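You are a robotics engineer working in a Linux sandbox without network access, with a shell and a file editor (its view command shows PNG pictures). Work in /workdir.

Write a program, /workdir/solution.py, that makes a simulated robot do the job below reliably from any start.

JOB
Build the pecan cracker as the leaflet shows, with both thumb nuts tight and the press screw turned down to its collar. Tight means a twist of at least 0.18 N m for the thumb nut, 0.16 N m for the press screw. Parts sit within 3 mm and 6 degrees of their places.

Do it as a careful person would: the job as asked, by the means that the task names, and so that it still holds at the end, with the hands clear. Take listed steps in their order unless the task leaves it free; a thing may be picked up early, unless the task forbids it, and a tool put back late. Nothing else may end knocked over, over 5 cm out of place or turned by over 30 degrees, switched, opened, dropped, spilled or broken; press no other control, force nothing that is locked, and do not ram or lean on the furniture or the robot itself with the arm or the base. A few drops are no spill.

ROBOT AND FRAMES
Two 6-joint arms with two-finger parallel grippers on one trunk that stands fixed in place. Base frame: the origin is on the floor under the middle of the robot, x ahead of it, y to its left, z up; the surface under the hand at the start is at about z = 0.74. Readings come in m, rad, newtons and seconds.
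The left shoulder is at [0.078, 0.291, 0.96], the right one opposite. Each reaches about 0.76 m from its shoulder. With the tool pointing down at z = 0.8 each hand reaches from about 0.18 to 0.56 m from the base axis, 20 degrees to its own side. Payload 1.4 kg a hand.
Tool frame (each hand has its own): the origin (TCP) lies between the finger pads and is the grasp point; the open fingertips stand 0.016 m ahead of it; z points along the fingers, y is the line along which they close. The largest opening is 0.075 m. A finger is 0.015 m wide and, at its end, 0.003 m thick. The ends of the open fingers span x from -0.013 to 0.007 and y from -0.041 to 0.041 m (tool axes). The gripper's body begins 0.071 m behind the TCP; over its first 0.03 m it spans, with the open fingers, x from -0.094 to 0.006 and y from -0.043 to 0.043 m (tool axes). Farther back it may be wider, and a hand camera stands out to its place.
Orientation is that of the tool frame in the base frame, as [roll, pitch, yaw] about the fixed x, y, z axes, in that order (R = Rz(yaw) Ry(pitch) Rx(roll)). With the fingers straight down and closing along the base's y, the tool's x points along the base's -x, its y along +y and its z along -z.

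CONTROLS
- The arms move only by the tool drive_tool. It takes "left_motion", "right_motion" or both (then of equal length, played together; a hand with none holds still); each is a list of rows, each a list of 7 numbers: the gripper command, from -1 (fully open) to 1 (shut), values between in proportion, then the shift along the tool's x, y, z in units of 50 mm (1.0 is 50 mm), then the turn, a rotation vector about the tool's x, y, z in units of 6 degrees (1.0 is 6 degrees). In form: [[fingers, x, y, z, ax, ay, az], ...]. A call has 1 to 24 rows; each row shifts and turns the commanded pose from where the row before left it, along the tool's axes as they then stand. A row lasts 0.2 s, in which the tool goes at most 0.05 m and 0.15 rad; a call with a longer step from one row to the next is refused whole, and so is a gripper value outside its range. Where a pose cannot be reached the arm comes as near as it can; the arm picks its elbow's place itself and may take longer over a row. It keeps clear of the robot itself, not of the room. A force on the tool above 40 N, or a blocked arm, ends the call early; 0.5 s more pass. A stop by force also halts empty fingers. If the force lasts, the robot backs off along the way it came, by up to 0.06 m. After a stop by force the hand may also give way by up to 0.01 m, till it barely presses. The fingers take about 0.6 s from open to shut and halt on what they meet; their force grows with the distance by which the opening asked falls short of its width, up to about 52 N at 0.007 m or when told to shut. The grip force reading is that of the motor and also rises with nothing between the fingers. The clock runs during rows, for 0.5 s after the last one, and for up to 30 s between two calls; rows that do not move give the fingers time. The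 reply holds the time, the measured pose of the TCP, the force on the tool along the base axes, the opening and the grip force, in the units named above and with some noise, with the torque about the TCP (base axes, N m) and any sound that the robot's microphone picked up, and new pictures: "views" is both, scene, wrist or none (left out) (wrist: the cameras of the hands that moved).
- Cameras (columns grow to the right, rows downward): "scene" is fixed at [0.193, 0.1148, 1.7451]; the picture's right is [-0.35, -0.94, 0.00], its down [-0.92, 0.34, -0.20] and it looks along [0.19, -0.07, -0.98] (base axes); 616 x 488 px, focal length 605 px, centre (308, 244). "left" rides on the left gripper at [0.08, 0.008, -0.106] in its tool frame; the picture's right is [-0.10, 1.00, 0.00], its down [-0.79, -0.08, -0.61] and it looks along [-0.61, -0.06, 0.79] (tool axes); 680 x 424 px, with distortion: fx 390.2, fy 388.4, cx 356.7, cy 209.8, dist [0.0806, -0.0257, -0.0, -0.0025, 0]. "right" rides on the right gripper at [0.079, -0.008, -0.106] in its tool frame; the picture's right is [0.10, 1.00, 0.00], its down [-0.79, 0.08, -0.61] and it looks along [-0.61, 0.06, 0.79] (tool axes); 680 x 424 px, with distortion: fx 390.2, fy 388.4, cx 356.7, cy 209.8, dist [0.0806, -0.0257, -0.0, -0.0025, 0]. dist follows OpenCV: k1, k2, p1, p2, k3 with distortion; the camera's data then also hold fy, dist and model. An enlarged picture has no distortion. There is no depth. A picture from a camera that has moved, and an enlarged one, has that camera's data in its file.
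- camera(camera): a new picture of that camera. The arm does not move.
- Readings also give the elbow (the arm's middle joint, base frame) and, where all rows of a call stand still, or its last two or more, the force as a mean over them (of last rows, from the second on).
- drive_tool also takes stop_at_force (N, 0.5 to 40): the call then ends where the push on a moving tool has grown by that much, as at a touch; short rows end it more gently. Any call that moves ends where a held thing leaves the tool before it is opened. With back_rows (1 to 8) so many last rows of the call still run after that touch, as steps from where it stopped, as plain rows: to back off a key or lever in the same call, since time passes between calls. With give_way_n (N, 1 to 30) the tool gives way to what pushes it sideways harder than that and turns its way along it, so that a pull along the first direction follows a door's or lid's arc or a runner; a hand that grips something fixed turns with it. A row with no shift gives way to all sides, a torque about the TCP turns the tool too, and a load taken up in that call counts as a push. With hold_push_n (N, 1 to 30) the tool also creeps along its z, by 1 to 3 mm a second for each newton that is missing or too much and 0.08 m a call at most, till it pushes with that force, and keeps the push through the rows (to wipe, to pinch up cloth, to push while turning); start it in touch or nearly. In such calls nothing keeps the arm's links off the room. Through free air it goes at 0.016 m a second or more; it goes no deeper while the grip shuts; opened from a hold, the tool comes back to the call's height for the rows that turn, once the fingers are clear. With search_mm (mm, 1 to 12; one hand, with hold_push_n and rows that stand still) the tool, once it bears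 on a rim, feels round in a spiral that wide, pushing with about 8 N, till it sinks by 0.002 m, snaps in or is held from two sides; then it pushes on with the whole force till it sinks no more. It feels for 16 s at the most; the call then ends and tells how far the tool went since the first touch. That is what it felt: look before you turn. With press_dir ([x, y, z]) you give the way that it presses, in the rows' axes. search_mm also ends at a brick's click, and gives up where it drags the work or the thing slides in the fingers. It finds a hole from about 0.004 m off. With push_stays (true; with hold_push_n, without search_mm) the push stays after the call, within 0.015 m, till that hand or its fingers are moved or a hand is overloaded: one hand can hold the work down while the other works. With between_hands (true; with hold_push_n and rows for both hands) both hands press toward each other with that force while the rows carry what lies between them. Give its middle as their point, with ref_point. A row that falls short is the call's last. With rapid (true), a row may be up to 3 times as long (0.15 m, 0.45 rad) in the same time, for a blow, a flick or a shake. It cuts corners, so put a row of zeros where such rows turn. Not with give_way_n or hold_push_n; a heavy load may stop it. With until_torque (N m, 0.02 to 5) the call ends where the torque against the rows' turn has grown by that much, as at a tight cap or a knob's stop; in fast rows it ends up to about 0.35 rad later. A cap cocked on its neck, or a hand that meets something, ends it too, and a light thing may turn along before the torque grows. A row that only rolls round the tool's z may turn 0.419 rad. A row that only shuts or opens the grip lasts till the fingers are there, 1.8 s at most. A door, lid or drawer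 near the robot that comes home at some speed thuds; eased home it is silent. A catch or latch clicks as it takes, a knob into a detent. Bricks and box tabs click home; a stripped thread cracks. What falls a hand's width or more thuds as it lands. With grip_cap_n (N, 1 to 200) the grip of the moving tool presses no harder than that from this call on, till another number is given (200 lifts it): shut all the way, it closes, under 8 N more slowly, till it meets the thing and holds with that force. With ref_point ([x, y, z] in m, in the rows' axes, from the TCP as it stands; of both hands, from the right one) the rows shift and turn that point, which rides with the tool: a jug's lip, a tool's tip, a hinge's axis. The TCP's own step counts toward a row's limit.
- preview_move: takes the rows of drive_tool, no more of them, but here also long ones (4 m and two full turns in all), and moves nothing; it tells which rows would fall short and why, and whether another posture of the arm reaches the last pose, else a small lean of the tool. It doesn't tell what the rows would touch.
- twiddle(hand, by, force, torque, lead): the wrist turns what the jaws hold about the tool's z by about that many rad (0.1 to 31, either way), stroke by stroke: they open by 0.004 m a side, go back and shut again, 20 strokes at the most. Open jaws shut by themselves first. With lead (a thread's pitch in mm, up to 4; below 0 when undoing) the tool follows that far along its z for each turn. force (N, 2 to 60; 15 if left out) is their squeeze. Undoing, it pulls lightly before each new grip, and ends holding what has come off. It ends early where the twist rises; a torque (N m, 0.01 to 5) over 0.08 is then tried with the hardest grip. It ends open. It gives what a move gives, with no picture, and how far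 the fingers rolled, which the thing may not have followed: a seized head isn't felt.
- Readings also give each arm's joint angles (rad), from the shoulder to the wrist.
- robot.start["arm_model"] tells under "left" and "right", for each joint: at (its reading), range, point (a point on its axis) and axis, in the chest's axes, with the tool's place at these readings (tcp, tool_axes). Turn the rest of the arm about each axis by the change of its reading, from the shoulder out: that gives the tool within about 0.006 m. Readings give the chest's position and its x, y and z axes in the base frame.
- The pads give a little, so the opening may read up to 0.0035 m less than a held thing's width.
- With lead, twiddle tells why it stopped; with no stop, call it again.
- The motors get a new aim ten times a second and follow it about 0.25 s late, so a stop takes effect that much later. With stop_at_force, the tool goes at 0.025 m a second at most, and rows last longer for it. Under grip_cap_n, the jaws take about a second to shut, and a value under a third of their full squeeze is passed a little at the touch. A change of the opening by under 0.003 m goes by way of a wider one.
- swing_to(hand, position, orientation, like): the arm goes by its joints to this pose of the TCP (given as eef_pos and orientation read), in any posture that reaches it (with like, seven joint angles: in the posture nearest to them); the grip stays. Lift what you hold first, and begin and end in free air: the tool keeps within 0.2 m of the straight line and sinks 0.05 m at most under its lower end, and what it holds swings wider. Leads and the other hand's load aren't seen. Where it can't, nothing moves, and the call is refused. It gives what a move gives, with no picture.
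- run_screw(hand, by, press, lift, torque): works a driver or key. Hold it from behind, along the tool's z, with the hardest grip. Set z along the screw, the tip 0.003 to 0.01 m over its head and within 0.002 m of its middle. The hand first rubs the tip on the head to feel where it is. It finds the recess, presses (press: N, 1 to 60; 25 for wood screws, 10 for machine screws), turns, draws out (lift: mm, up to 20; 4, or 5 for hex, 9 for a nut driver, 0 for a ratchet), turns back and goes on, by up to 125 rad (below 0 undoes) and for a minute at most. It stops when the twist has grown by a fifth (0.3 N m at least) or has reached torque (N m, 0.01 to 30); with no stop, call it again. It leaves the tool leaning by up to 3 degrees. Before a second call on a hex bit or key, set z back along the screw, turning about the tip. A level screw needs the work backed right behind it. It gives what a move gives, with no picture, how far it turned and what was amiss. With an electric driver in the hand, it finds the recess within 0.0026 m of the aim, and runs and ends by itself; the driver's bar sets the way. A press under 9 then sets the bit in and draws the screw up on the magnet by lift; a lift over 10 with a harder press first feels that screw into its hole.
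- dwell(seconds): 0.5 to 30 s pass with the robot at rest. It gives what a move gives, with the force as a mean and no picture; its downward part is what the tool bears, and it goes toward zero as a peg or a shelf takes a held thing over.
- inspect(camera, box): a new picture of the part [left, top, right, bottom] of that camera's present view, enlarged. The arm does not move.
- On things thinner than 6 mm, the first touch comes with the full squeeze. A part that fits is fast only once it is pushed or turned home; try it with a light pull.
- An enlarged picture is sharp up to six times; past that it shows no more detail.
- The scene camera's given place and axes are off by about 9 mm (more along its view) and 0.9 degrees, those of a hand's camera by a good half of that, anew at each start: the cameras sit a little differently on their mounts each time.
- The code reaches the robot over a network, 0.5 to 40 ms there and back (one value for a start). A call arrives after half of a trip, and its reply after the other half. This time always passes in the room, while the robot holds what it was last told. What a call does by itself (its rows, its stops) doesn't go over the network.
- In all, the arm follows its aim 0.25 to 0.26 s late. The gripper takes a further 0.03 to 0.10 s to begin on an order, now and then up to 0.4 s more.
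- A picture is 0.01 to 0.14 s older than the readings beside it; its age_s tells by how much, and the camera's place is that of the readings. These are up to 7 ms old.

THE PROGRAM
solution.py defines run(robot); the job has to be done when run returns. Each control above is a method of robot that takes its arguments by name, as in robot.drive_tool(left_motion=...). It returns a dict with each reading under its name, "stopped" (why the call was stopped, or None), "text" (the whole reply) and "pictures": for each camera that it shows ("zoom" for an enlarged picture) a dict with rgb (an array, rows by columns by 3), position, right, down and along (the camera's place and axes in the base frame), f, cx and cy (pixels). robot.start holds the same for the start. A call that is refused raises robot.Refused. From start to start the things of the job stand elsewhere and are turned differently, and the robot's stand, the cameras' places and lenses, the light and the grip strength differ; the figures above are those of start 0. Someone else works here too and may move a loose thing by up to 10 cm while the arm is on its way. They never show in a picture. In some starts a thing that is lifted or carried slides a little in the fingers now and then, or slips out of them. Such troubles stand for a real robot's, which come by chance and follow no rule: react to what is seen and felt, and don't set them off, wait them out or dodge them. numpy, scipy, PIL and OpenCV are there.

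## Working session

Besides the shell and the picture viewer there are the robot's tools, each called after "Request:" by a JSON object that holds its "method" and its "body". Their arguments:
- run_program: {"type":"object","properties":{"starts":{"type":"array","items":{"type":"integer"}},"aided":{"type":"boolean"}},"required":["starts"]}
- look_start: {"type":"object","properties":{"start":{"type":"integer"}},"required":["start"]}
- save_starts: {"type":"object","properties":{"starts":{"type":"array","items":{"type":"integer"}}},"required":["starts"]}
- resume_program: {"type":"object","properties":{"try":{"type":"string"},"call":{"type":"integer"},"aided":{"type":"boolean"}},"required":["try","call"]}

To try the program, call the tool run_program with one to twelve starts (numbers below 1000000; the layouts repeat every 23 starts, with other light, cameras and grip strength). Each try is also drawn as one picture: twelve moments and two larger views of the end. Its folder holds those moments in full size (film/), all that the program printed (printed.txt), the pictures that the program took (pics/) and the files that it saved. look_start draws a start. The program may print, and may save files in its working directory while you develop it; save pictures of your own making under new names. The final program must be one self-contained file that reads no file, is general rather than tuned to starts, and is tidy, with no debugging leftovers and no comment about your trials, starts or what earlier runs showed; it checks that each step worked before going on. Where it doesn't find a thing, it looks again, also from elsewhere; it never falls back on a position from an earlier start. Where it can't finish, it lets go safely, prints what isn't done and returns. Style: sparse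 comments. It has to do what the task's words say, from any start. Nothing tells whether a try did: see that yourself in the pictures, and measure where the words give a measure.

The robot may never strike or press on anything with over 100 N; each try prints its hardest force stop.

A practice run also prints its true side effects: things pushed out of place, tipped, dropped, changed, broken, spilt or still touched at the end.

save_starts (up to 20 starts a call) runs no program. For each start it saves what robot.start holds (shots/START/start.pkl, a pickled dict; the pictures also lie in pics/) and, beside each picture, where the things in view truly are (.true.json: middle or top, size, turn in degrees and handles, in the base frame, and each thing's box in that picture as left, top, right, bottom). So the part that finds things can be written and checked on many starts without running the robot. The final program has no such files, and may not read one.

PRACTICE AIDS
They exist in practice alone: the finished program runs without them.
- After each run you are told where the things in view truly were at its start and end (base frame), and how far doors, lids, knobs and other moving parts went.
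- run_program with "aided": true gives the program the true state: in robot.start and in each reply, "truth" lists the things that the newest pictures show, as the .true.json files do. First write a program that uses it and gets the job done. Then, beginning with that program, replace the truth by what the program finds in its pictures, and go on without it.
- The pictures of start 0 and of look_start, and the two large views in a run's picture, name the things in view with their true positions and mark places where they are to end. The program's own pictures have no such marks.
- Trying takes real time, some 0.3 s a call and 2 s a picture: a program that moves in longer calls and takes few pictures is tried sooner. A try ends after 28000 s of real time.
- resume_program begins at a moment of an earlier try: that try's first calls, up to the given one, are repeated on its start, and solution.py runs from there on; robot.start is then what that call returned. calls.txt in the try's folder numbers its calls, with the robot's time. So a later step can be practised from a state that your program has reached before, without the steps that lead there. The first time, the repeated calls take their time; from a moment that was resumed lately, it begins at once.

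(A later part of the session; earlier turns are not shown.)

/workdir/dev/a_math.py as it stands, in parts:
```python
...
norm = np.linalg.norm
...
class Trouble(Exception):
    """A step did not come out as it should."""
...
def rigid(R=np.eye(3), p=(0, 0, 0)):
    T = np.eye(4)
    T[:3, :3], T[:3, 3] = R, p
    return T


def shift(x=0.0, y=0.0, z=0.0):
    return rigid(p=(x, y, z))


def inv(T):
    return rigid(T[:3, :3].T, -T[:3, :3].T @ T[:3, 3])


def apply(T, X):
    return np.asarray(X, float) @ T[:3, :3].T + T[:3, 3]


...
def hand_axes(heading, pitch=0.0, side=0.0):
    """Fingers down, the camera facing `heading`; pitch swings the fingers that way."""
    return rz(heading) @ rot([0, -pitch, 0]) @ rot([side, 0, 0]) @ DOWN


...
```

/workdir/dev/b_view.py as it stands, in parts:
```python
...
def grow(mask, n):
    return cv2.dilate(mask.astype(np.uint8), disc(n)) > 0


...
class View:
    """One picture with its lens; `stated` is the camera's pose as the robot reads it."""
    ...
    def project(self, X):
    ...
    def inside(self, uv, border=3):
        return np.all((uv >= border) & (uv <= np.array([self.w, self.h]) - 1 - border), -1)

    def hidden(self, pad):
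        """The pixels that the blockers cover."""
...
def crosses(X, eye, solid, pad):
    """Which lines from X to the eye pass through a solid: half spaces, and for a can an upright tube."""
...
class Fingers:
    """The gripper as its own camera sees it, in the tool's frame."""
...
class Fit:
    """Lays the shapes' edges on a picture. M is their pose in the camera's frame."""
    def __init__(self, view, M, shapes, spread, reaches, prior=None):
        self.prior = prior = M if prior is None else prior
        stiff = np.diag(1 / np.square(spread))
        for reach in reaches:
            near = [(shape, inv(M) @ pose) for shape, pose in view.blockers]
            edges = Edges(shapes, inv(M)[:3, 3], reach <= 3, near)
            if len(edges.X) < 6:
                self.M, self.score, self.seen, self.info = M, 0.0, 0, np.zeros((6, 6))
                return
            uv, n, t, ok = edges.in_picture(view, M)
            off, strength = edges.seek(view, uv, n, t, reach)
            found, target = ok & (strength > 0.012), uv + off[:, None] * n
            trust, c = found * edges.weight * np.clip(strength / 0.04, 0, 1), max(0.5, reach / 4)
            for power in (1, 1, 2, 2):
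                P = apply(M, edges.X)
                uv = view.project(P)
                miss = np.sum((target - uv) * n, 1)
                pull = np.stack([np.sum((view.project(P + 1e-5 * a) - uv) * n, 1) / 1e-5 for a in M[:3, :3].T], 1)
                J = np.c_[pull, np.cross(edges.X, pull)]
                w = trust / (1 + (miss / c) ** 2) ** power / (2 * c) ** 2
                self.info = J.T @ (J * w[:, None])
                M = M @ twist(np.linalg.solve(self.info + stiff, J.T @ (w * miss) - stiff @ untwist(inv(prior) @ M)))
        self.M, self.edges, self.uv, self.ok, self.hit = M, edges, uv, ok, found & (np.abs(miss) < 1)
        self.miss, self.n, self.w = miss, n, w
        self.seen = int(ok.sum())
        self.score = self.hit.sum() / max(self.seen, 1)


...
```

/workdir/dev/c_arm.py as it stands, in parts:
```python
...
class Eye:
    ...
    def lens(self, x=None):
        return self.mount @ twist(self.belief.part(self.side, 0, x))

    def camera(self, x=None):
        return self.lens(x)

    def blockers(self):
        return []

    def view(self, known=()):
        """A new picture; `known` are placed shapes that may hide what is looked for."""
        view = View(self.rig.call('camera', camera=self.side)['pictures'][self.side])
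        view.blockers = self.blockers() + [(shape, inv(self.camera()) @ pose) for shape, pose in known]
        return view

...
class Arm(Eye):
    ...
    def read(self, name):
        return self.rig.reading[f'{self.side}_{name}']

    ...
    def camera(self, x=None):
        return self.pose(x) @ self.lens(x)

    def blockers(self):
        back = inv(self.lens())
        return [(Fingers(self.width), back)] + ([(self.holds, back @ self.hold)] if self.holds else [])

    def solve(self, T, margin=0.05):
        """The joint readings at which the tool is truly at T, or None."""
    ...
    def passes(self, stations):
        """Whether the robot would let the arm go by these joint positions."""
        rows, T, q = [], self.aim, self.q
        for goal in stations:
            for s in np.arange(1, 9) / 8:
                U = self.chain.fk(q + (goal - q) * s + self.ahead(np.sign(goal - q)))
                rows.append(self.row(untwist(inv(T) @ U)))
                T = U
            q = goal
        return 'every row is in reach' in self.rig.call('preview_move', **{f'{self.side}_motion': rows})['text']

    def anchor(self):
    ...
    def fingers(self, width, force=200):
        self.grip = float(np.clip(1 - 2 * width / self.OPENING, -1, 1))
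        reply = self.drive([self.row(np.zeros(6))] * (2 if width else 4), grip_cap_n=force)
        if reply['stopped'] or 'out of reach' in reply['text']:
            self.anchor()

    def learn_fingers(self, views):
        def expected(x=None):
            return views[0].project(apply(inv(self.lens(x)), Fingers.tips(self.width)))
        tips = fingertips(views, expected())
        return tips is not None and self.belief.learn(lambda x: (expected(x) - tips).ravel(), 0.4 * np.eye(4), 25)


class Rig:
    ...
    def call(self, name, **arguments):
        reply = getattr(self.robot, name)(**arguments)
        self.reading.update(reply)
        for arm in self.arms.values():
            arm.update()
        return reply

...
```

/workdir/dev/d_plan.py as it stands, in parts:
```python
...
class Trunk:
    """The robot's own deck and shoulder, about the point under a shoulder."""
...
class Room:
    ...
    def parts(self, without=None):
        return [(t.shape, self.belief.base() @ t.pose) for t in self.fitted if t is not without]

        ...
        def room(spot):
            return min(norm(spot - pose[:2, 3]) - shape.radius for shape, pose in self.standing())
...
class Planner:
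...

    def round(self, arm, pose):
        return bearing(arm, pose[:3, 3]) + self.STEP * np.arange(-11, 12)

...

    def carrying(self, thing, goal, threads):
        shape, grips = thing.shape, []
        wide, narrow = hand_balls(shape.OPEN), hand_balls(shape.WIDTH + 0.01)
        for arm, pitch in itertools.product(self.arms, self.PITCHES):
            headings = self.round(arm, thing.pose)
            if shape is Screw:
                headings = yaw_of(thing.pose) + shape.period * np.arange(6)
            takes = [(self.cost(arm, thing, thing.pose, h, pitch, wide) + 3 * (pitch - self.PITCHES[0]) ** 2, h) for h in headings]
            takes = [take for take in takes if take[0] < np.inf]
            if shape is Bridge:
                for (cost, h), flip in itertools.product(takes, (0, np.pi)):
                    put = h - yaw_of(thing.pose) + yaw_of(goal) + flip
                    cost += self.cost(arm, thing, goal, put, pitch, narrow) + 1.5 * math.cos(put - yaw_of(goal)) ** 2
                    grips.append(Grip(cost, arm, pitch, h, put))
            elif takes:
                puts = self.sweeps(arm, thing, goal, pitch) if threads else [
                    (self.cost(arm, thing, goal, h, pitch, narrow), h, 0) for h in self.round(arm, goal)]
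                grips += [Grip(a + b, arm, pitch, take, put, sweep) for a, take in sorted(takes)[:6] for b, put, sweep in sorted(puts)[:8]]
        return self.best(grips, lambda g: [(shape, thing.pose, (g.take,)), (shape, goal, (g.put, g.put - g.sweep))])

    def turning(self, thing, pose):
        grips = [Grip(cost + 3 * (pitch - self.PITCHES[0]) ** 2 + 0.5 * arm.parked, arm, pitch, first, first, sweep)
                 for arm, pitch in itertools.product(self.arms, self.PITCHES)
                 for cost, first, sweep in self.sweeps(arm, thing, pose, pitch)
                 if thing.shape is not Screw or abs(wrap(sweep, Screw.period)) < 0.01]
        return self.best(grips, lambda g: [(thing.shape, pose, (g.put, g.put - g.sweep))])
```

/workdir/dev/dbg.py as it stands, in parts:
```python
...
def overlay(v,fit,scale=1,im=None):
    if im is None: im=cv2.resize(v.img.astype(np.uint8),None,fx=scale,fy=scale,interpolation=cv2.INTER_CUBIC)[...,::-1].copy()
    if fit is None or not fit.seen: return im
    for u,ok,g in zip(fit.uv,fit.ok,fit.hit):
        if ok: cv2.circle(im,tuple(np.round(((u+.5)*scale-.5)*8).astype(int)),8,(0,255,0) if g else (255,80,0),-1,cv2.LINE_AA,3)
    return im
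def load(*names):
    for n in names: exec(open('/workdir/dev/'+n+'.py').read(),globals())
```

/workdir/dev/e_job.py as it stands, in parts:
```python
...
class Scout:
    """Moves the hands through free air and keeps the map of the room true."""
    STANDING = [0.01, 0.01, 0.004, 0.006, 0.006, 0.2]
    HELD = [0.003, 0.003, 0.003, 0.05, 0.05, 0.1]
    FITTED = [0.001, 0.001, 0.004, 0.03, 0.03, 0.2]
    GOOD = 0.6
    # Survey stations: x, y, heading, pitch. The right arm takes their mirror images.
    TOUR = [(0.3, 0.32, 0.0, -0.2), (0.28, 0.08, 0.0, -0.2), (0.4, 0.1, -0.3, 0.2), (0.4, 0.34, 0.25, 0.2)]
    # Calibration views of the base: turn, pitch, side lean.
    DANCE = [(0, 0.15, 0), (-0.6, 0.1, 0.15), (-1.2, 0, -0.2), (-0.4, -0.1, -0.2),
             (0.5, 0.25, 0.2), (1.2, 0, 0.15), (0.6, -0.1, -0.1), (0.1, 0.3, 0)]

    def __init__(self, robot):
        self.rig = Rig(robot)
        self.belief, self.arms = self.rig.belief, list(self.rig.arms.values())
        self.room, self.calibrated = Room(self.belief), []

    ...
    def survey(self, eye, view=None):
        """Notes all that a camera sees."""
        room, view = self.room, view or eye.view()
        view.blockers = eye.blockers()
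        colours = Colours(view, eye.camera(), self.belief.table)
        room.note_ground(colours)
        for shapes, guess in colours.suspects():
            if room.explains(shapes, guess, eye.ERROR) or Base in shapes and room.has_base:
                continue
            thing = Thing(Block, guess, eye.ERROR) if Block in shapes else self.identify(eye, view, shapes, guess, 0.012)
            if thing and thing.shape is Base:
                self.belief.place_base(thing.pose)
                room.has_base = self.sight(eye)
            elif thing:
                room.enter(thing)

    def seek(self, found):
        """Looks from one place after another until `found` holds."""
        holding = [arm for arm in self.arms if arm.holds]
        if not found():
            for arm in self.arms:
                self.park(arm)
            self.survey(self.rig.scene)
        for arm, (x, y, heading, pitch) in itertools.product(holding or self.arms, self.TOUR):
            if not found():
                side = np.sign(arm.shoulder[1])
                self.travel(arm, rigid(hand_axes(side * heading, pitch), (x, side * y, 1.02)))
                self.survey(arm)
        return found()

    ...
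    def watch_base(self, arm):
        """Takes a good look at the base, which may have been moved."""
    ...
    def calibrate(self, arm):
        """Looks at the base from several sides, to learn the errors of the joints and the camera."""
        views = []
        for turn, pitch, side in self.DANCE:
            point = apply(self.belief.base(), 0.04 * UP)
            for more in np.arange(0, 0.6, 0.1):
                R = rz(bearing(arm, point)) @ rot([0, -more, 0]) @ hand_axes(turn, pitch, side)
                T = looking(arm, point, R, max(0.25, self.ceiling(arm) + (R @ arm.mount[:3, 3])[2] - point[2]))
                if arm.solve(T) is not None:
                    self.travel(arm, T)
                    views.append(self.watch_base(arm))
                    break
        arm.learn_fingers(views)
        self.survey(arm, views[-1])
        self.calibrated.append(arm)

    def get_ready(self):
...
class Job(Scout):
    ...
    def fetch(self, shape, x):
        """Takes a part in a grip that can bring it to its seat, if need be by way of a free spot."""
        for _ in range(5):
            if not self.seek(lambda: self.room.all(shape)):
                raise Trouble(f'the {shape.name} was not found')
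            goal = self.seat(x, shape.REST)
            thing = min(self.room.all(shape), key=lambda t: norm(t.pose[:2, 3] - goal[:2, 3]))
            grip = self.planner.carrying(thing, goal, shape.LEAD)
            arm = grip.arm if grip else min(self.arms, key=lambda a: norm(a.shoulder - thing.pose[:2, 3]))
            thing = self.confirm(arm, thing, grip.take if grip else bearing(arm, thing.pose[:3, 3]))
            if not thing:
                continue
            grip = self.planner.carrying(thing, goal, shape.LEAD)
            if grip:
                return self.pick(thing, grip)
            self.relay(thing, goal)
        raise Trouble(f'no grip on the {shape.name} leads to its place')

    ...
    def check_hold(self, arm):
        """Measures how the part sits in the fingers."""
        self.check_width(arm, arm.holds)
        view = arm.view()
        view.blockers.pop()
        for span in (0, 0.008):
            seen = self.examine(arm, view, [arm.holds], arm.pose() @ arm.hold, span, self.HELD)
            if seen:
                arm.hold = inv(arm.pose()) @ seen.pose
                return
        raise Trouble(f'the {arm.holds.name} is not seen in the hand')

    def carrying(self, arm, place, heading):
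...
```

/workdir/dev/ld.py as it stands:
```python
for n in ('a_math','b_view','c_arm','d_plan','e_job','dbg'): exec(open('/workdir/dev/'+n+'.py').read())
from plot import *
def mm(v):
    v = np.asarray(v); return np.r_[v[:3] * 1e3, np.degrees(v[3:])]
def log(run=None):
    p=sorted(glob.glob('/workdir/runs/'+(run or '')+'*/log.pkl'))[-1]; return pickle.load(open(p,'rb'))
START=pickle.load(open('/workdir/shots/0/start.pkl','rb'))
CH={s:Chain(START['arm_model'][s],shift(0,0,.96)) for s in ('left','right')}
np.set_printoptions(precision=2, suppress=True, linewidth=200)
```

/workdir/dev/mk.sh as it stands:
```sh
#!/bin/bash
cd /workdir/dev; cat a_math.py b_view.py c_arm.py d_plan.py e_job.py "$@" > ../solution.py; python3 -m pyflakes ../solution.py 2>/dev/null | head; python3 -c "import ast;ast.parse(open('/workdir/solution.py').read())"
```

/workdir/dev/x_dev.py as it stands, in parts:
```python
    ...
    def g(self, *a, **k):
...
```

```bash
cd /workdir/dev; python3 - <<'EOF'
s=open('d_plan.py').read()
s=s.replace("3 * (pitch - self.PITCHES[0]) ** 2, h) for h in headings]","self.lean(pitch), h) for h in headings]").replace("cost + 3 * (pitch - self.PITCHES[0]) ** 2 + 0.5","cost + self.lean(pitch) + 0.5")
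s=s.replace('''    def round(self''','''    def lean(self, pitch):
        off = pitch - self.PITCHES[0]
        return 4 * off ** 2 + 60 * max(off, 0) ** 4

    def round(self''')
open('d_plan.py','w').write(s)
EOF
cat > t33.py <<'EOF'
exec(open('ld.py').read())
class Fake:
    start=START
j=Job(Fake()); arm=j.arms[0]; v=View(START['pictures']['left']); v.blockers=[(Fingers(.075),inv(arm.lens()))]; hid=v.hidden(.003)
G=np.array([(x,y,.755) for x in np.arange(.19,.71,.02) for y in np.arange(-.1,.56,.02)])
def cover(T):
    C=T@arm.lens(); P=apply(inv(C),G); uv=v.project(P); ok=v.inside(uv,30)&(P[:,2]>.05)&(norm(P,axis=1)<.56)
    u=np.clip(uv,0,[679,423]).astype(int); ok&=~grow(hid,41)[u[:,1],u[:,0]]
    pose=shift(*arm.shoulder); ok&=~crosses(apply(inv(pose),G),apply(inv(pose),C[:3,3]),Trunk.solids[0],.01)
    return ok
c={}
for x,y,h,z in itertools.product((.22,.28,.34,.42),(0,.1,.2,.3,.4),(-1.5,-1,-.5,0,.5,1),(.97,1.02)):
    for p in np.arange(-.3,.4,.1):
        T=rigid(hand_axes(h,p),(x,y,z))
        if arm.solve(T,.1) is not None: c[x,y,h,round(p,1),z]=cover(T); break
n=np.zeros(len(G))
for k in range(5):
    best=max(c,key=lambda k:(c[k]*.2**n).sum()); n+=c[best]; print(best,(n>0).mean(),(n>1).mean())
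print('\n'.join(''.join(str(int(a)) for a in r) for r in n.reshape(-1,33)[::-2,::-1]))
EOF
python3 t33.py
```

```text
(0.34, 0.3, -0.5, np.float64(0.1), 1.02) 0.3414918414918415 0.0
(0.34, 0.2, 0.5, np.float64(0.1), 1.02) 0.5512820512820513 0.13053613053613053
(0.22, 0.3, 0, np.float64(-0.2), 0.97) 0.7016317016317016 0.2062937062937063
(0.42, 0.2, -1, np.float64(0.2), 1.02) 0.8018648018648019 0.3356643356643357
(0.34, 0.3, 1, np.float64(0.1), 1.02) 0.8752913752913752 0.48484848484848486
000000000011111221111100000000000
000011110012222223211101111111000
000111122112222233322211122222100
111211122112222333322233322222110
111222212212223333223333222222111
111112222233333322233322222221111
111111112233333222223222221110000
122222211144433332222111111102100
211122222233233331111122222333100
112122222222111111111112333332211
122232210011111100011222333322211
122222211111111111111122233211111
122221111111111111111111110111111
```

```bash
cd /workdir/dev; python3 - <<'EOF'
s=open('e_job.py').read()
s=s.replace('''    # Survey stations: x, y, heading, pitch. The right arm takes their mirror images.
    TOUR = [(0.3, 0.32, 0.0, -0.2), (0.28, 0.08, 0.0, -0.2), (0.4, 0.1, -0.3, 0.2), (0.4, 0.34, 0.25, 0.2)]
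''','''    # Survey stations: x, y, z, heading, pitch. The right arm takes their mirror images.
    TOUR = [(0.34, 0.3, 1.02, -0.5, 0.1), (0.22, 0.3, 0.97, 0, -0.2), (0.22, 0.08, 0.97, 0, -0.2), (0.34, 0.2, 1.02, 0.5, 0.1),
            (0.42, 0.2, 1.02, -1, 0.2), (0.46, 0.1, 1.02, 0, 0.3), (0.46, 0.34, 1.02, 0, 0.3), (0.34, 0.3, 1.02, 1, 0.1)]
''')
s=s.replace("for arm, (x, y, heading, pitch) in itertools.product(holding or self.arms, self.TOUR):","for arm, (x, y, z, heading, pitch) in itertools.product(holding or self.arms, self.TOUR):").replace("(x, side * y, 1.02)))","(x, side * y, z)))")
s=s.replace('''                    views.append(self.watch_base(arm))
                    break
        arm.learn_fingers(views)
        self.survey(arm, views[-1])
''','''                    views.append(self.watch_base(arm))
                    if len(views) > 3:
                        self.survey(arm, views[-1])
                    break
        arm.learn_fingers(views)
''')
s=s.replace('''        view.blockers = eye.blockers()
        colours''','''        view.blockers = eye.blockers() + [(shape, inv(eye.camera()) @ pose) for shape, pose in room.parts()] * room.has_base
        colours''')
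open('e_job.py','w').write(s)
EOF
./mk.sh x_dev.py
```

```text
(no output)
```

Request:
{"method": "run_program", "body": {"starts": [0], "aided": true}}

```text
start 0: the program crashed; ended at 13 s after 9 calls; force stops 0; side effects: none; picture: runs/022_start0/film.png
truly, at the start (base frame, m): cracker base middle [0.471, 0.098, 0.798], turned -101.0 degrees; anvil cup middle [0.337, 0.141, 0.753], turned 105.0 degrees; cracker bridge middle [0.448, 0.326, 0.752], turned 106.0 degrees; thumb nut middle [0.237, -0.135, 0.748], turned -167.0 degrees; thumb nut middle [0.29, -0.171, 0.748], turned -50.0 degrees; press screw middle [0.28, -0.006, 0.777], turned 147.0 degrees; oak block middle [0.405, -0.19, 0.76], turned -90.0 degrees; cracker leaflet middle [0.709, 0.162, 0.873], turned -96.0 degrees
truly, at the end (base frame, m): cracker base middle [0.471, 0.098, 0.798], turned -101.0 degrees; anvil cup middle [0.337, 0.141, 0.753], turned 105.0 degrees; cracker bridge middle [0.448, 0.326, 0.752], turned 106.0 degrees; thumb nut middle [0.237, -0.135, 0.748], turned -167.0 degrees; thumb nut middle [0.29, -0.171, 0.748], turned -50.0 degrees; press screw middle [0.28, -0.006, 0.777], turned 147.0 degrees; oak block middle [0.405, -0.19, 0.76], turned -90.0 degrees
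Traceback (most recent call last):
  File "solution.py", line 1644, in run
    job.build()
    ~~~~~~~~~^^
  File "solution.py", line 1750, in _b
    try: _build(self)
         ~~~~~~^^^^^^
  File "solution.py", line 1628, in build
    self.mount(shape, x)
    ~~~~~~~~~~^^^^^^^^^^
  File "solution.py", line 1692, in g
    try: r = f(self, *a, **k)
             ~^^^^^^^^^^^^^^^
  File "solution.py", line 1598, in mount
    self.get_ready()
    ~~~~~~~~~~~~~~^^
  File "solution.py", line 1343, in get_ready
    if not self.seek(lambda: self.room.has_base):
           ~~~~~~~~~^^^^^^^^^^^^^^^^^^^^^^^^^^^^
  File "solution.py", line 1295, in seek
    self.survey(self.rig.scene)
    ~~~~~~~~~~~^^^^^^^^^^^^^^^^
  File "solution.py", line 1692, in g
    try: r = f(self, *a, **k)
             ~^^^^^^^^^^^^^^^
  File "solution.py", line 1282, in survey
    thing = Thing(Block, guess, eye.ERROR) if Block in shapes else self.identify(eye, view, shapes, guess, 0.012)
                                                                   ~~~~~~~~~~~~~^^^^^^^^^^^^^^^^^^^^^^^^^^^^^^^^^
  File "solution.py", line 1268, in identify
    thing = self.examine(eye, view, shapes, guess, span, self.STANDING)
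  File "solution.py", line 1692, in g
    try: r = f(self, *a, **k)
             ~^^^^^^^^^^^^^^^
  File "solution.py", line 1261, in examine
    rough = [match(view, shape, inv(camera) @ guess, spread, (8, 6, 4, 3, 2), span) for shape in shapes]
             ~~~~~^^^^^^^^^^^^^^^^^^^^^^^^^^^^^^^^^^^^^^^^^^^^^^^^^^^^^^^^^^^^^^^^^
  File "solution.py", line 1703, in match
    fit = _match(view, shape, M, *a, **k); FITS.append((view, shape, fit)); return fit
  File "solution.py", line 534, in match
    slid = apply(slide(view, start, shapes, pixels, 2 + pixels // 50), shape.height / 2 * UP)
                 ~~~~~^^^^^^^^^^^^^^^^^^^^^^^^^^^^^^^^^^^^^^^^^^^^^^^
  File "solution.py", line 519, in slide
    gx, gy = (g[at[..., 1], at[..., 0], edges.kind] for g in slopes)
    ^^^^^^
  File "solution.py", line 519, in <genexpr>
    gx, gy = (g[at[..., 1], at[..., 0], edges.kind] for g in slopes)
              ~^^^^^^^^^^^^^^^^^^^^^^^^^^^^^^^^^^^^
IndexError: index 4 is out of bounds for axis 2 with size 4
```

```bash
cd /workdir/dev; sed -i 's/g\[at\[..., 1\], at\[..., 0\], edges.kind\]/g[at[..., 1], at[..., 0], np.minimum(edges.kind, LIGHT)]/' b_view.py; ./mk.sh x_dev.py
```

```text
(no output)
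```

Request:
{"method": "run_program", "body": {"starts": [0], "aided": true}}

```text
start 0: the program ran to its end; ended at 192 s after 198 calls; force stops 0; side effects: cracker anvil is still touched; picture: runs/023_start0/film.png
truly, at the start (base frame, m): cracker base middle [0.471, 0.098, 0.798], turned -101.0 degrees; anvil cup middle [0.337, 0.141, 0.753], turned 105.0 degrees; cracker bridge middle [0.448, 0.326, 0.752], turned 106.0 degrees; thumb nut middle [0.237, -0.135, 0.748], turned -167.0 degrees; thumb nut middle [0.29, -0.171, 0.748], turned -50.0 degrees; press screw middle [0.28, -0.006, 0.777], turned 147.0 degrees; oak block middle [0.405, -0.19, 0.76], turned -90.0 degrees; cracker leaflet middle [0.709, 0.162, 0.873], turned -96.0 degrees
truly, at the end (base frame, m): cracker base middle [0.471, 0.098, 0.798], turned -101.0 degrees; anvil cup middle [0.226, -0.467, 0.944], turned 23.0 degrees; cracker bridge middle [0.448, 0.326, 0.752], turned 106.0 degrees; thumb nut middle [0.237, -0.135, 0.748], turned -167.0 degrees; thumb nut middle [0.29, -0.171, 0.748], turned -50.0 degrees; press screw middle [0.28, -0.006, 0.777], turned 147.0 degrees; oak block middle [0.405, -0.19, 0.76], turned -90.0 degrees
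Setback with the anvil cup in its ring: the anvil cup is not seen in the hand
Setback with the anvil cup in its ring: the anvil cup is not seen in the hand
Setback with the anvil cup in its ring: the anvil cup is not seen in the hand
Setback with the anvil cup in its ring: the anvil cup is not seen in the hand
Not done: the anvil cup in its ring, the bridge on the posts, the first thumb nut tight, the second thumb nut tight, the press screw down to its collar
```

```bash
cd /workdir/runs/023_start0; cut -c1-230 trace.txt | head -75; ls pics | head -5
```

```text
   2 mount Cup 0
   5  survey scene
   7   exam scene Base:0.97/312 Base:0.92/311 OK [467.36  86.31 753.48] d [-2.43  0.27 13.48 -0.35  0.15 -0.18] | cracker base err [ -3.49 -11.34  13.98] tilt 0 yaw -0.1
   8   sight scene 0.98/311 True s1.3 [-2.75  4.54 15.8  -0.03  0.39 -0.05] | cracker base err [-2.49 -7.27  0.77] tilt 0 yaw -0.2
   9   exam scene Bridge:0.98/228 Bridge:0.93/228 OK [446.65 318.58 738.36] d [-0.36  2.9  -1.64 -0.04  0.04  0.38] | cracker bridge err [-1.34 -7.41 -1.64] tilt 0 yaw -0.2
  10   exam scene Cup:0.63/120 Nut:0.94/212 Cup:0.37/120 Nut:0.85/213 OK [ 287.41 -177.33  741.43] d [-0.79  9.39  1.43 -0.   -0.05 11.36] | thumb nut err [-2.6  -6.33  1.93] tilt 0 yaw 1.4
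  11   exam scene Cup:0.82/120 Nut:0.76/224 Cup:0.97/120 Nut:0.44/222 OK [335.66 133.89 734.72] d [-0.27  4.2  -5.28 -0.04 -0.09  0.  ] | anvil cup err [-1.36 -7.1  -5.28] tilt 0 yaw 0.0
  12   exam scene Cup:0.68/120 Nut:0.91/214 Cup:0.44/120 Nut:0.77/214 OK [ 234.03 -141.29  741.11] d [ 0.73  9.84  1.11  0.01 -0.06  0.14] | thumb nut err [-2.98 -6.29  1.61] tilt 0 yaw 2.1
  13   exam scene Screw:0.47/94 Screw:0.33/95 NO [ 698.68 -239.73  740.7 ] d [13.94 15.89  0.7   0.01  0.05  6.7 ] | oak block err [293.71 -49.74  18.2 ] tilt 0 yaw 6.7
  14   exam scene Screw:1.00/104 Screw:0.95/103 OK [277.34 -11.47 748.64] d [-0.48  8.58  8.64  0.08  0.03 56.74] | press screw err [-2.62 -5.5   9.14] tilt 0 yaw -0.3
  15   exam scene Screw:0.41/116 Screw:0.18/117 NO [268.97 526.31 739.55] d [-19.7   -9.    -0.45   0.01  -0.01  -7.9 ] | cracker bridge err [-179.04  200.3    25.05] tilt 0 yaw -23.9
  15  calibrate left
  17   sight left 0.94/301 True s2.4 [ 4.97  2.41  7.51 -1.1  -1.46  0.95] | cracker base err [-10.02  -6.06   0.98] tilt 0 yaw -0.1
  19   sight left 0.93/282 True s3.4 [-0.49 -0.79  0.15 -0.19  0.15  0.  ] | cracker base err [-3.08 -5.04  1.13] tilt 0 yaw -0.3
  21   sight left 0.94/298 True s4.2 [ 1.16  0.48 -0.42  0.23 -0.44 -0.16] | cracker base err [-2.31 -5.14  0.91] tilt 0 yaw -0.6
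  23   sight left 0.95/288 True s1.4 [ 0.45 -0.04 -0.63 -0.01  0.09  0.1 ] | cracker base err [-3.24 -5.16  0.97] tilt 0 yaw -0.5
  23   survey left .
  24    exam left Cup:0.78/27 Nut:0.86/73 Cup:0.52/31 Nut:0.77/92 OK [ 232.02 -136.06  742.32] d [-6.86 -2.74  1.85 -0.03  0.   -0.47] | thumb nut err [-4.98 -1.05  2.82] tilt 0 yaw 1.5
  25    exam left Cup:0.35/120 Nut:0.90/206 Cup:0.23/120 Nut:0.60/206 NO [ 283.49 -176.09  739.48] d [-1.68 -3.22 -0.99 -0.03  0.08 11.56] | thumb nut err [-6.5  -5.09 -0.02] tilt 0 yaw 1.6
  27   sight left 0.87/271 True s14.4 [-2.31  0.47  1.07 -0.09  0.73  0.15] | cracker base err [-4.14 -5.14  0.87] tilt 0 yaw -0.5
  27   survey left .
  28    exam left Bridge:0.95/157 Bridge:0.99/162 OK [446.22 322.09 738.86] d [ 0.81 17.47 -1.51  0.01  0.15  4.8 ] | cracker bridge err [-1.75 -3.91 -1.14] tilt 0 yaw -0.6
  30   sight left 0.91/281 True s7.3 [-1.74  1.04 -0.55  0.33  0.37  0.04] | cracker base err [-3.71 -4.65  0.96] tilt 0 yaw -0.5
  30   survey left .
  32   sight left 0.94/268 True s2.1 [ 0.64  0.64 -0.62  0.08 -0.01  0.1 ] | cracker base err [-4.13 -4.62  1.04] tilt 0 yaw -0.5
  32   survey left .
  33    exam left Bridge:0.29/160 Bridge:0.29/163 NO [458.69 275.58 738.62] d [ 1.73  6.33 -1.92  0.01 -0.03  0.13] | cracker bridge err [ 10.68 -50.42  -1.38] tilt 0 yaw -0.6
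  35   sight left 0.85/293 True s1.4 [ 0.99  0.14 -0.13 -0.03 -0.01  0.07] | cracker base err [-4.08 -4.52  0.88] tilt 0 yaw -0.6
  35   survey left .
  35   fingers True 8 0.3 [ 5.73  3.17 12.59 -0.31  0.13 -0.07] [-0.13  0.12  0.2   0.72 -1.66 -1.37]
  35  calibrate right
  39   sight right 0.84/285 True s2.3 [-0.36 -1.84  3.28 -1.56 -0.72  2.46] | cracker base err [-3.14 -2.05  0.69] tilt 0 yaw -0.3
  41   sight right 0.87/279 True s0.9 [ 0.09  0.47  0.38  0.18 -0.18 -0.07] | cracker base err [-2.76 -1.47  0.72] tilt 0 yaw -0.2
  43   sight right 0.88/298 True s3.3 [-0.16  2.01  1.9   0.02  0.13 -0.16] | cracker base err [-3.09 -2.01  0.87] tilt 0 yaw -0.3
  45   sight right 0.86/287 True s3.5 [0.46 0.61 0.87 0.13 0.08 0.21] | cracker base err [-3.14 -1.58  0.94] tilt 0 yaw -0.3
  45   survey right .
  48   sight right 0.88/293 True s1.4 [-1.76 -0.13 -0.82  0.16  0.24 -0.11] | cracker base err [-2.8  -1.29  0.89] tilt 0 yaw -0.3
  48   survey right .
  49    exam right Cup:0.88/120 Nut:0.48/205 Cup:0.92/120 Nut:0.29/206 OK [333.06 144.   737.1 ] d [-0.34  2.06 -3.29 -0.06 -0.02 -0.  ] | anvil cup err [-3.95  3.02 -2.9 ] tilt 0 yaw -0.0
  51   sight right 0.94/319 True s1.2 [0.23 0.7  0.56 0.1  0.02 0.1 ] | cracker base err [-2.77 -1.16  0.86] tilt 0 yaw -0.3
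  51   survey right .
  53   sight right 0.88/278 True s2.5 [ 0.5   0.87  0.52  0.17 -0.07  0.05] | cracker base err [-2.79 -1.13  0.84] tilt 0 yaw -0.3
  53   survey right .
  55   sight right 0.85/286 True s1.8 [ 0.63 -0.23 -0.36 -0.05 -0.11 -0.09] | cracker base err [-2.75 -1.06  0.81] tilt 0 yaw -0.3
  55   survey right .
  55   fingers True 8 0.1 [-3.66 -2.15 -0.92 -0.19 -0.06  0.01] [-0.5   0.11  0.    1.44 -0.39  1.64]
  55  KEPT 55
  55  fetch Cup 0
  92   plan Grip(6.8 right p28 take38 put-6 sw0)
  92   confirm right Cup[333.06 144.   740.39] 0.670
  92    overlook right . 0.670 Cup[333.06 144.   740.39]
  95    exam right Cup:0.93/120 Nut:0.53/208 Cup:0.97/120 Nut:0.25/206 OK [335.96 144.09 739.97] d [ 2.9   0.09 -0.42  0.17  0.13  0.  ] | anvil cup err [-1.01  3.05 -0.03] tilt 0 yaw 0.0
  95    survey right .
 127   plan Grip(6.8 right p28 take38 put-6 sw0)
 127   pick Cup[335.96 144.09 740.39] Grip(6.8 right p28 take38 put-6 sw0)
 132    exam right Cup:0.97/120 Cup:0.96/120 OK [335.44 141.24 740.96] d [-0.52 -2.85  0.57 -0.05  0.26 -0.  ] | anvil cup err [-1.5   0.25  0.96] tilt 0 yaw -0.0
 135    exam right Cup:0.98/120 Cup:0.89/120 OK [333.65 143.62 741.37] d [-1.8   2.38  0.98  0.01  0.15  0.  ] | anvil cup err [-3.32  2.62  1.37] tilt 0 yaw 0.0
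 137    settle 1.0 [0.29 0.39 0.49 0.25 0.07 0.46]
 138    shut 200 0.0269 51.8
 139  KEPT 139
 139  insert Grip(6.8 right p28 take38 put-6 sw0) 0
 139   overlook right . -0.102
 142   sight right 0.83/277 True s7.9 [ 0.14 -1.45  1.92 -0.11 -0.02 -0.17] | cracker base err [-2.54 -0.64  0.49] tilt 0 yaw -0.2
 144   exam right Cup:0.83/96 Cup:0.97/96 OK [364.28 108.08 882.76] d [ 0.99  0.5   1.35  0.21 -0.16  0.  ] | anvil cup err [-1.89  0.22 -0.24] tilt 1 yaw 0.0
 146   trace 9 True [-1.1   3.32 40.83 -0.38  0.99] h-5 lag [-0.32  0.48 -0.05 -0.23 -0.47  0.57] F [-8.5, -8.9, -1.5] T [-0.02, -0.11, 0.04] w 26.9/52.2
 147   sight right 0.86/235 True s2.5 [-1.16  0.69 -0.74  0.03  0.16 -0.14] | cracker base err [-3.22 -1.48  1.07] tilt 0 yaw -0.4
 148   trace 3 True [-2.27  3.96 24.8  -0.65  1.33] h-5 lag [-0.53 -2.89  1.6  -1.97  0.76 -0.65] F [8.2, 10.0, -2.3] T [0.02, 0.08, -0.03] w 26.9/52.1
 150   exam right Cup:0.74/98 Cup:0.58/97 NO [464.62  94.9  763.95] d [ 1.17 -0.17 -1.42 -0.26  1.87 -0.02] | anvil cup err [ 0.25 -0.86 -1.07] tilt 1 yaw -0.0
 151   exam right Cup:0.72/98 Cup:0.56/97 NO [464.39  94.92 764.17] d [ 0.94 -0.15 -1.2  -0.24  1.65 -0.02] | anvil cup err [-0.04 -0.84 -0.84] tilt 1 yaw -0.0
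 151   TROUBLE the anvil cup is not seen in the hand
 151 recover
 153 mount Cup 0
 153  KEPT 153
 153  insert Grip(6.8 right p28 take38 put-6 sw0) 0
 153   overlook right . -0.102
000_left.json
000_left.png
000_right.json
000_right.png
000_scene.json
```

```bash
cd /workdir/dev; cat > ex.py <<'EOF'
exec(open('/workdir/dev/ld.py').read())
import json,sys
def picture(run,call):
    d=glob.glob(f'/workdir/runs/{run}*')[0]; f=[p for p in glob.glob(f'{d}/pics/{call:03d}_*.png')][0]
    j=json.load(open(f[:-4]+'.json')); j['rgb']=cv2.imread(f)[...,::-1]; return j
def load_exam(run,e):
    vs=[View(picture(run,e[k])) for k in('view','zoom')]
    for v in vs: v.blockers=[(globals()[s] if isinstance(s,str) else Fingers(s),p) for s,p in e['blockers']]
    return vs
def show(run,calls,out='/tmp/m.png',sc=1):
    E=log(run)['exam']; ims=[]
    for c in calls:
        e=[e for e in E if e['zoom']==c][0]; v,z=load_exam(run,e); n=len(e['shapes']); k=int(np.argmax(e['score'][n:]))
        f=Fit(z,e['M'][n+k],[(globals()[e['shapes'][k]],np.eye(4))],[1e-6]*6,(3,)); ims.append(overlay(z,f))
    h=min(i.shape[0] for i in ims); cv2.imwrite(out,cv2.resize(np.hstack([i[:h] for i in ims]),None,fx=sc,fy=sc))
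if __name__=='__main__' and len(sys.argv)>2: show(sys.argv[1],[int(a) for a in sys.argv[2:]])
EOF
ls ../runs/023_start0/pics | tail -8; cat ../runs/023_start0/pics/150*.json | head -c 600; python3 ex.py 023 150 25; python3 - <<'EOF'
import pickle
L=pickle.load(open('/workdir/runs/023_start0/log.pkl','rb'))['log']
import collections
print(collections.Counter(e['r']['text'][:200] for e in L[55:92]).most_common(4))
EOF
```

```text
213_right.json
213_right.png
215_right.json
215_right.png
216_zoom.json
216_zoom.png
217_zoom.json
217_zoom.png
{"position": [0.2455, 0.0638, 0.8374], "right": [-0.7023, 0.71, -0.0524], "down": [0.238, 0.3035, 0.9226], "along": [0.6709, 0.6355, -0.3822], "f": 390.2, "cx": 356.7, "cy": 209.8, "fy": 388.4, "dist": [0.0806, -0.0257, -0.0, -0.0025, 0], "model": "radial", "age_s": 0.095}[('every row is in reach', 10), ('left hand would fall short: row 8, 9, 10, 11, 12, 13, 14, 15, 16 (row 8: the arm would meet the other arm; short by 0.027 m and 0.087 rad; another posture of the arm reaches the last pose)', 2), ('left hand would fall short: row 8, 9, 10, 11, 12, 13, 14, 15, 16 (row 8: the arm would meet the other arm; short by 0.037 m and 0.14 rad; another posture of the arm reaches the last pose)', 1), ('left hand would fall short: row 8, 9, 10, 11, 12, 13, 14, 15, 16 (row 8: the arm would meet the other arm; short by 0.027 m and 0.105 rad; another posture of the arm reaches the last pose)', 1)]Traceback (most recent call last):
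  File "/workdir/dev/ex.py", line 16, in <module>
    if __name__=='__main__' and len(sys.argv)>2: show(sys.argv[1],[int(a) for a in sys.argv[2:]])
                                                 ~~~~^^^^^^^^^^^^^^^^^^^^^^^^^^^^^^^^^^^^^^^^^^^^
  File "/workdir/dev/ex.py", line 13, in show
    e=[e for e in E if e['zoom']==c][0]; v,z=load_exam(run,e); n=len(e['shapes']); k=int(np.argmax(e['score'][n:]))
                                             ~~~~~~~~~^^^^^^^
  File "/workdir/dev/ex.py", line 7, in load_exam
    vs=[View(picture(run,e[k])) for k in('view','zoom')]
             ~~~~~~~^^^^^^^^^^
  File "/workdir/dev/ex.py", line 4, in picture
    d=glob.glob(f'/workdir/runs/{run}*')[0]; f=[p for p in glob.glob(f'{d}/pics/{call:03d}_*.png')][0]
                                               ~~~~~~~~~~~~~~~~~~~~~~~~~~~~~~~~~~~~~~~~~~~~~~~~~~~~^^^
IndexError: list index out of range
```

```bash
cd /workdir/runs/023_start0; tail -2 trace.txt; sed -n '1,12p;56,62p' calls.txt | tr '\n' ';'; tail -2 calls.txt; ls pics/*.png | xargs -n1 basename | tr '\n' ' ' | cut -c1-900; python3 - <<'EOF'
import pickle
L=pickle.load(open('log.pkl','rb'))['log']
print(len(L),[(i+1,e['name'][:3]) for i,e in enumerate(L) if e['name'] in('camera','inspect')][-30:])
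EOF
```

```text
 193 recover
 198 END 192.1 cpu 28.88300688
1 0.8 s swing_to;2 1.5 s swing_to;3 6.3 s drive_tool;4 11.7 s drive_tool;5 12.4 s drive_tool;6 12.4 s camera;7 12.7 s inspect;8 12.9 s camera;9 13.3 s inspect;10 13.7 s inspect;11 14.3 s inspect;12 14.8 s inspect;56 91.5 s preview_move;57 91.5 s preview_move;58 91.5 s preview_move;59 91.6 s preview_move;60 91.6 s preview_move;61 91.6 s preview_move;62 91.6 s preview_move;197 188.6 s drive_tool
198 192.1 s drive_tool
000_left.png 000_right.png 000_scene.png 008_scene.png 009_zoom.png 010_scene.png 011_zoom.png 012_zoom.png 013_zoom.png 014_zoom.png 015_zoom.png 016_zoom.png 017_zoom.png 020_left.png 022_left.png 025_left.png 027_left.png 028_zoom.png 029_zoom.png 032_left.png 033_zoom.png 035_left.png 038_left.png 039_zoom.png 041_left.png 047_right.png 050_right.png 052_right.png 055_right.png 059_right.png 060_zoom.png 062_right.png 065_right.png 067_right.png 108_right.png 109_zoom.png 146_right.png 147_zoom.png 150_right.png 151_zoom.png 160_right.png 161_right.png 162_zoom.png 165_right.png 168_right.png 169_zoom.png 170_zoom.png 176_right.png 177_right.png 178_zoom.png 182_right.png 185_right.png 186_zoom.png 187_zoom.png 191_right.png 192_right.png 193_zoom.png 197_right.png 199_right.png 200_zoom.png 201_zoom.png 207_right.png 208_right.png 209_zoom.png 213_right.png 215_right.png 216_zoom.pn
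198 [(134, 'cam'), (135, 'ins'), (142, 'cam'), (143, 'cam'), (144, 'ins'), (147, 'cam'), (149, 'cam'), (150, 'ins'), (151, 'ins'), (156, 'cam'), (157, 'cam'), (158, 'ins'), (162, 'cam'), (164, 'cam'), (165, 'ins'), (166, 'ins'), (170, 'cam'), (171, 'cam'), (172, 'ins'), (175, 'cam'), (177, 'cam'), (178, 'ins'), (179, 'ins'), (184, 'cam'), (185, 'cam'), (186, 'ins'), (189, 'cam'), (191, 'cam'), (192, 'ins'), (193, 'ins')]
```

```bash
cd /workdir/dev; python3 - <<'EOF'
s=open('ex.py').read()
s=s.replace('''    d=glob.glob(f'/workdir/runs/{run}*')[0]; f=[p for p in glob.glob(f'{d}/pics/{call:03d}_*.png')][0]
''','''    d=glob.glob(f'/workdir/runs/{run}')+glob.glob(f'/workdir/runs/{run}_*'); d=d[0]
    cs=[int(l.split()[0]) for l in open(d+'/calls.txt') if l.split()[-1] in('camera','inspect')]
    fs=sorted((p for p in glob.glob(d+'/pics/*.png') if '/000_' not in p),key=lambda p:int(p.split('/')[-1].split('_')[0])); f=fs[cs.index(call)-len(cs)]
''')
open('ex.py','w').write(s)
s=open('ld.py').read()
s=s.replace("p=sorted(glob.glob('/workdir/runs/'+(run or '')+'*/log.pkl'))[-1];","p=(glob.glob(f'/workdir/runs/{run}/log.pkl')+glob.glob(f'/workdir/runs/{run}_*/log.pkl'))[0];")
open('ld.py','w').write(s)
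EOF
python3 ex.py 023 150 25
```

```text
(no output)
```

View /tmp/m.png

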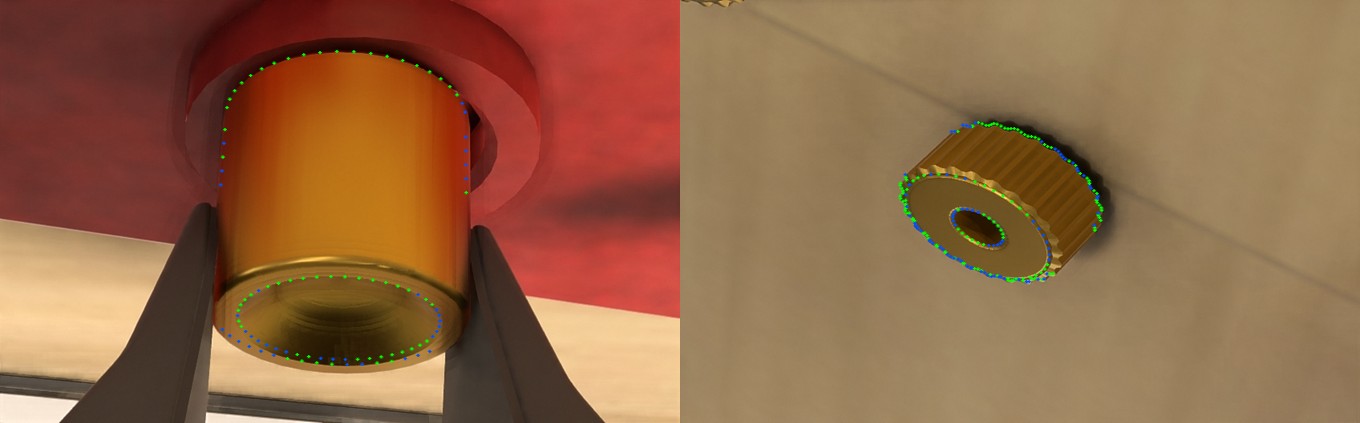

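```bash
cd /workdir/dev; python3 - <<'EOF'
s=open('b_view.py').read()
s=s.replace('''        self.M, self.edges, self.uv, self.ok, self.hit = M, edges, uv, ok, found & (np.abs(miss) < 1)
        self.miss, self.n, self.w = miss, n, w
        self.seen = int(ok.sum())
''','''        self.M, self.uv, self.ok, self.seen = M, uv, ok, int(ok.sum())
        self.hit = found & (np.abs(miss) < max(1, 0.00025 * view.f[0] / norm(M[:3, 3])))
''')
open('b_view.py','w').write(s)
s=open('e_job.py').read()
s=s.replace("GOOD = 0.6","GOOD = 0.55")
s=s.replace('''        """Measures how the part sits in the fingers."""''','''        """Measures how the part sits in the fingers. Tells whether it was seen there."""''')
s=s.replace('''                arm.hold = inv(arm.pose()) @ seen.pose
                return
        raise Trouble(f'the {arm.holds.name} is not seen in the hand')
''','''                arm.hold = inv(arm.pose()) @ seen.pose
                return True
        return False
''')
s=s.replace('''        self.watch_base(arm)
        self.check_hold(arm)
''','''        self.watch_base(arm)
        if not self.check_hold(arm):
            raise Trouble(f'the {shape.name} sits badly in the hand')
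''')
s=s.replace("grip = self.planner.carrying(thing, goal, shape.LEAD)\n            arm = grip.arm if","grip = min(self.planner.grips(thing, goal, shape.LEAD), key=lambda g: g.cost, default=None)\n            arm = grip.arm if")
open('e_job.py','w').write(s)
s=open('d_plan.py').read()
s=s.replace("    def carrying(self, thing, goal, threads):\n","    def grips(self, thing, goal, threads):\n")
s=s.replace('''        return self.best(grips, lambda g: [(shape, thing.pose, (g.take,)), (shape, goal, (g.put, g.put - g.sweep))])
''','''        return [grip for grip in grips if grip.cost < np.inf]

    def carrying(self, thing, goal, threads):
        return self.best(self.grips(thing, goal, threads),
                         lambda g: [(thing.shape, thing.pose, (g.take,)), (thing.shape, goal, (g.put, g.put - g.sweep))])
''')
open('d_plan.py','w').write(s)
s=open('c_arm.py').read()
s=s.replace('''        return 'every row is in reach' in self.rig.call('preview_move', **{f'{self.side}_motion': rows})['text']
''','''        verdict = self.rig.call('preview_move', **{f'{self.side}_motion': rows})['text']
        return 'every row is in reach' in verdict or 'meet the other arm' in verdict
''').replace('"""Whether the robot would let the arm go by these joint positions."""','"""Whether the robot would let the arm go by these joint positions, once the other arm is away."""')
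open('c_arm.py','w').write(s)
EOF
./mk.sh x_dev.py
```

```text
(no output)
```

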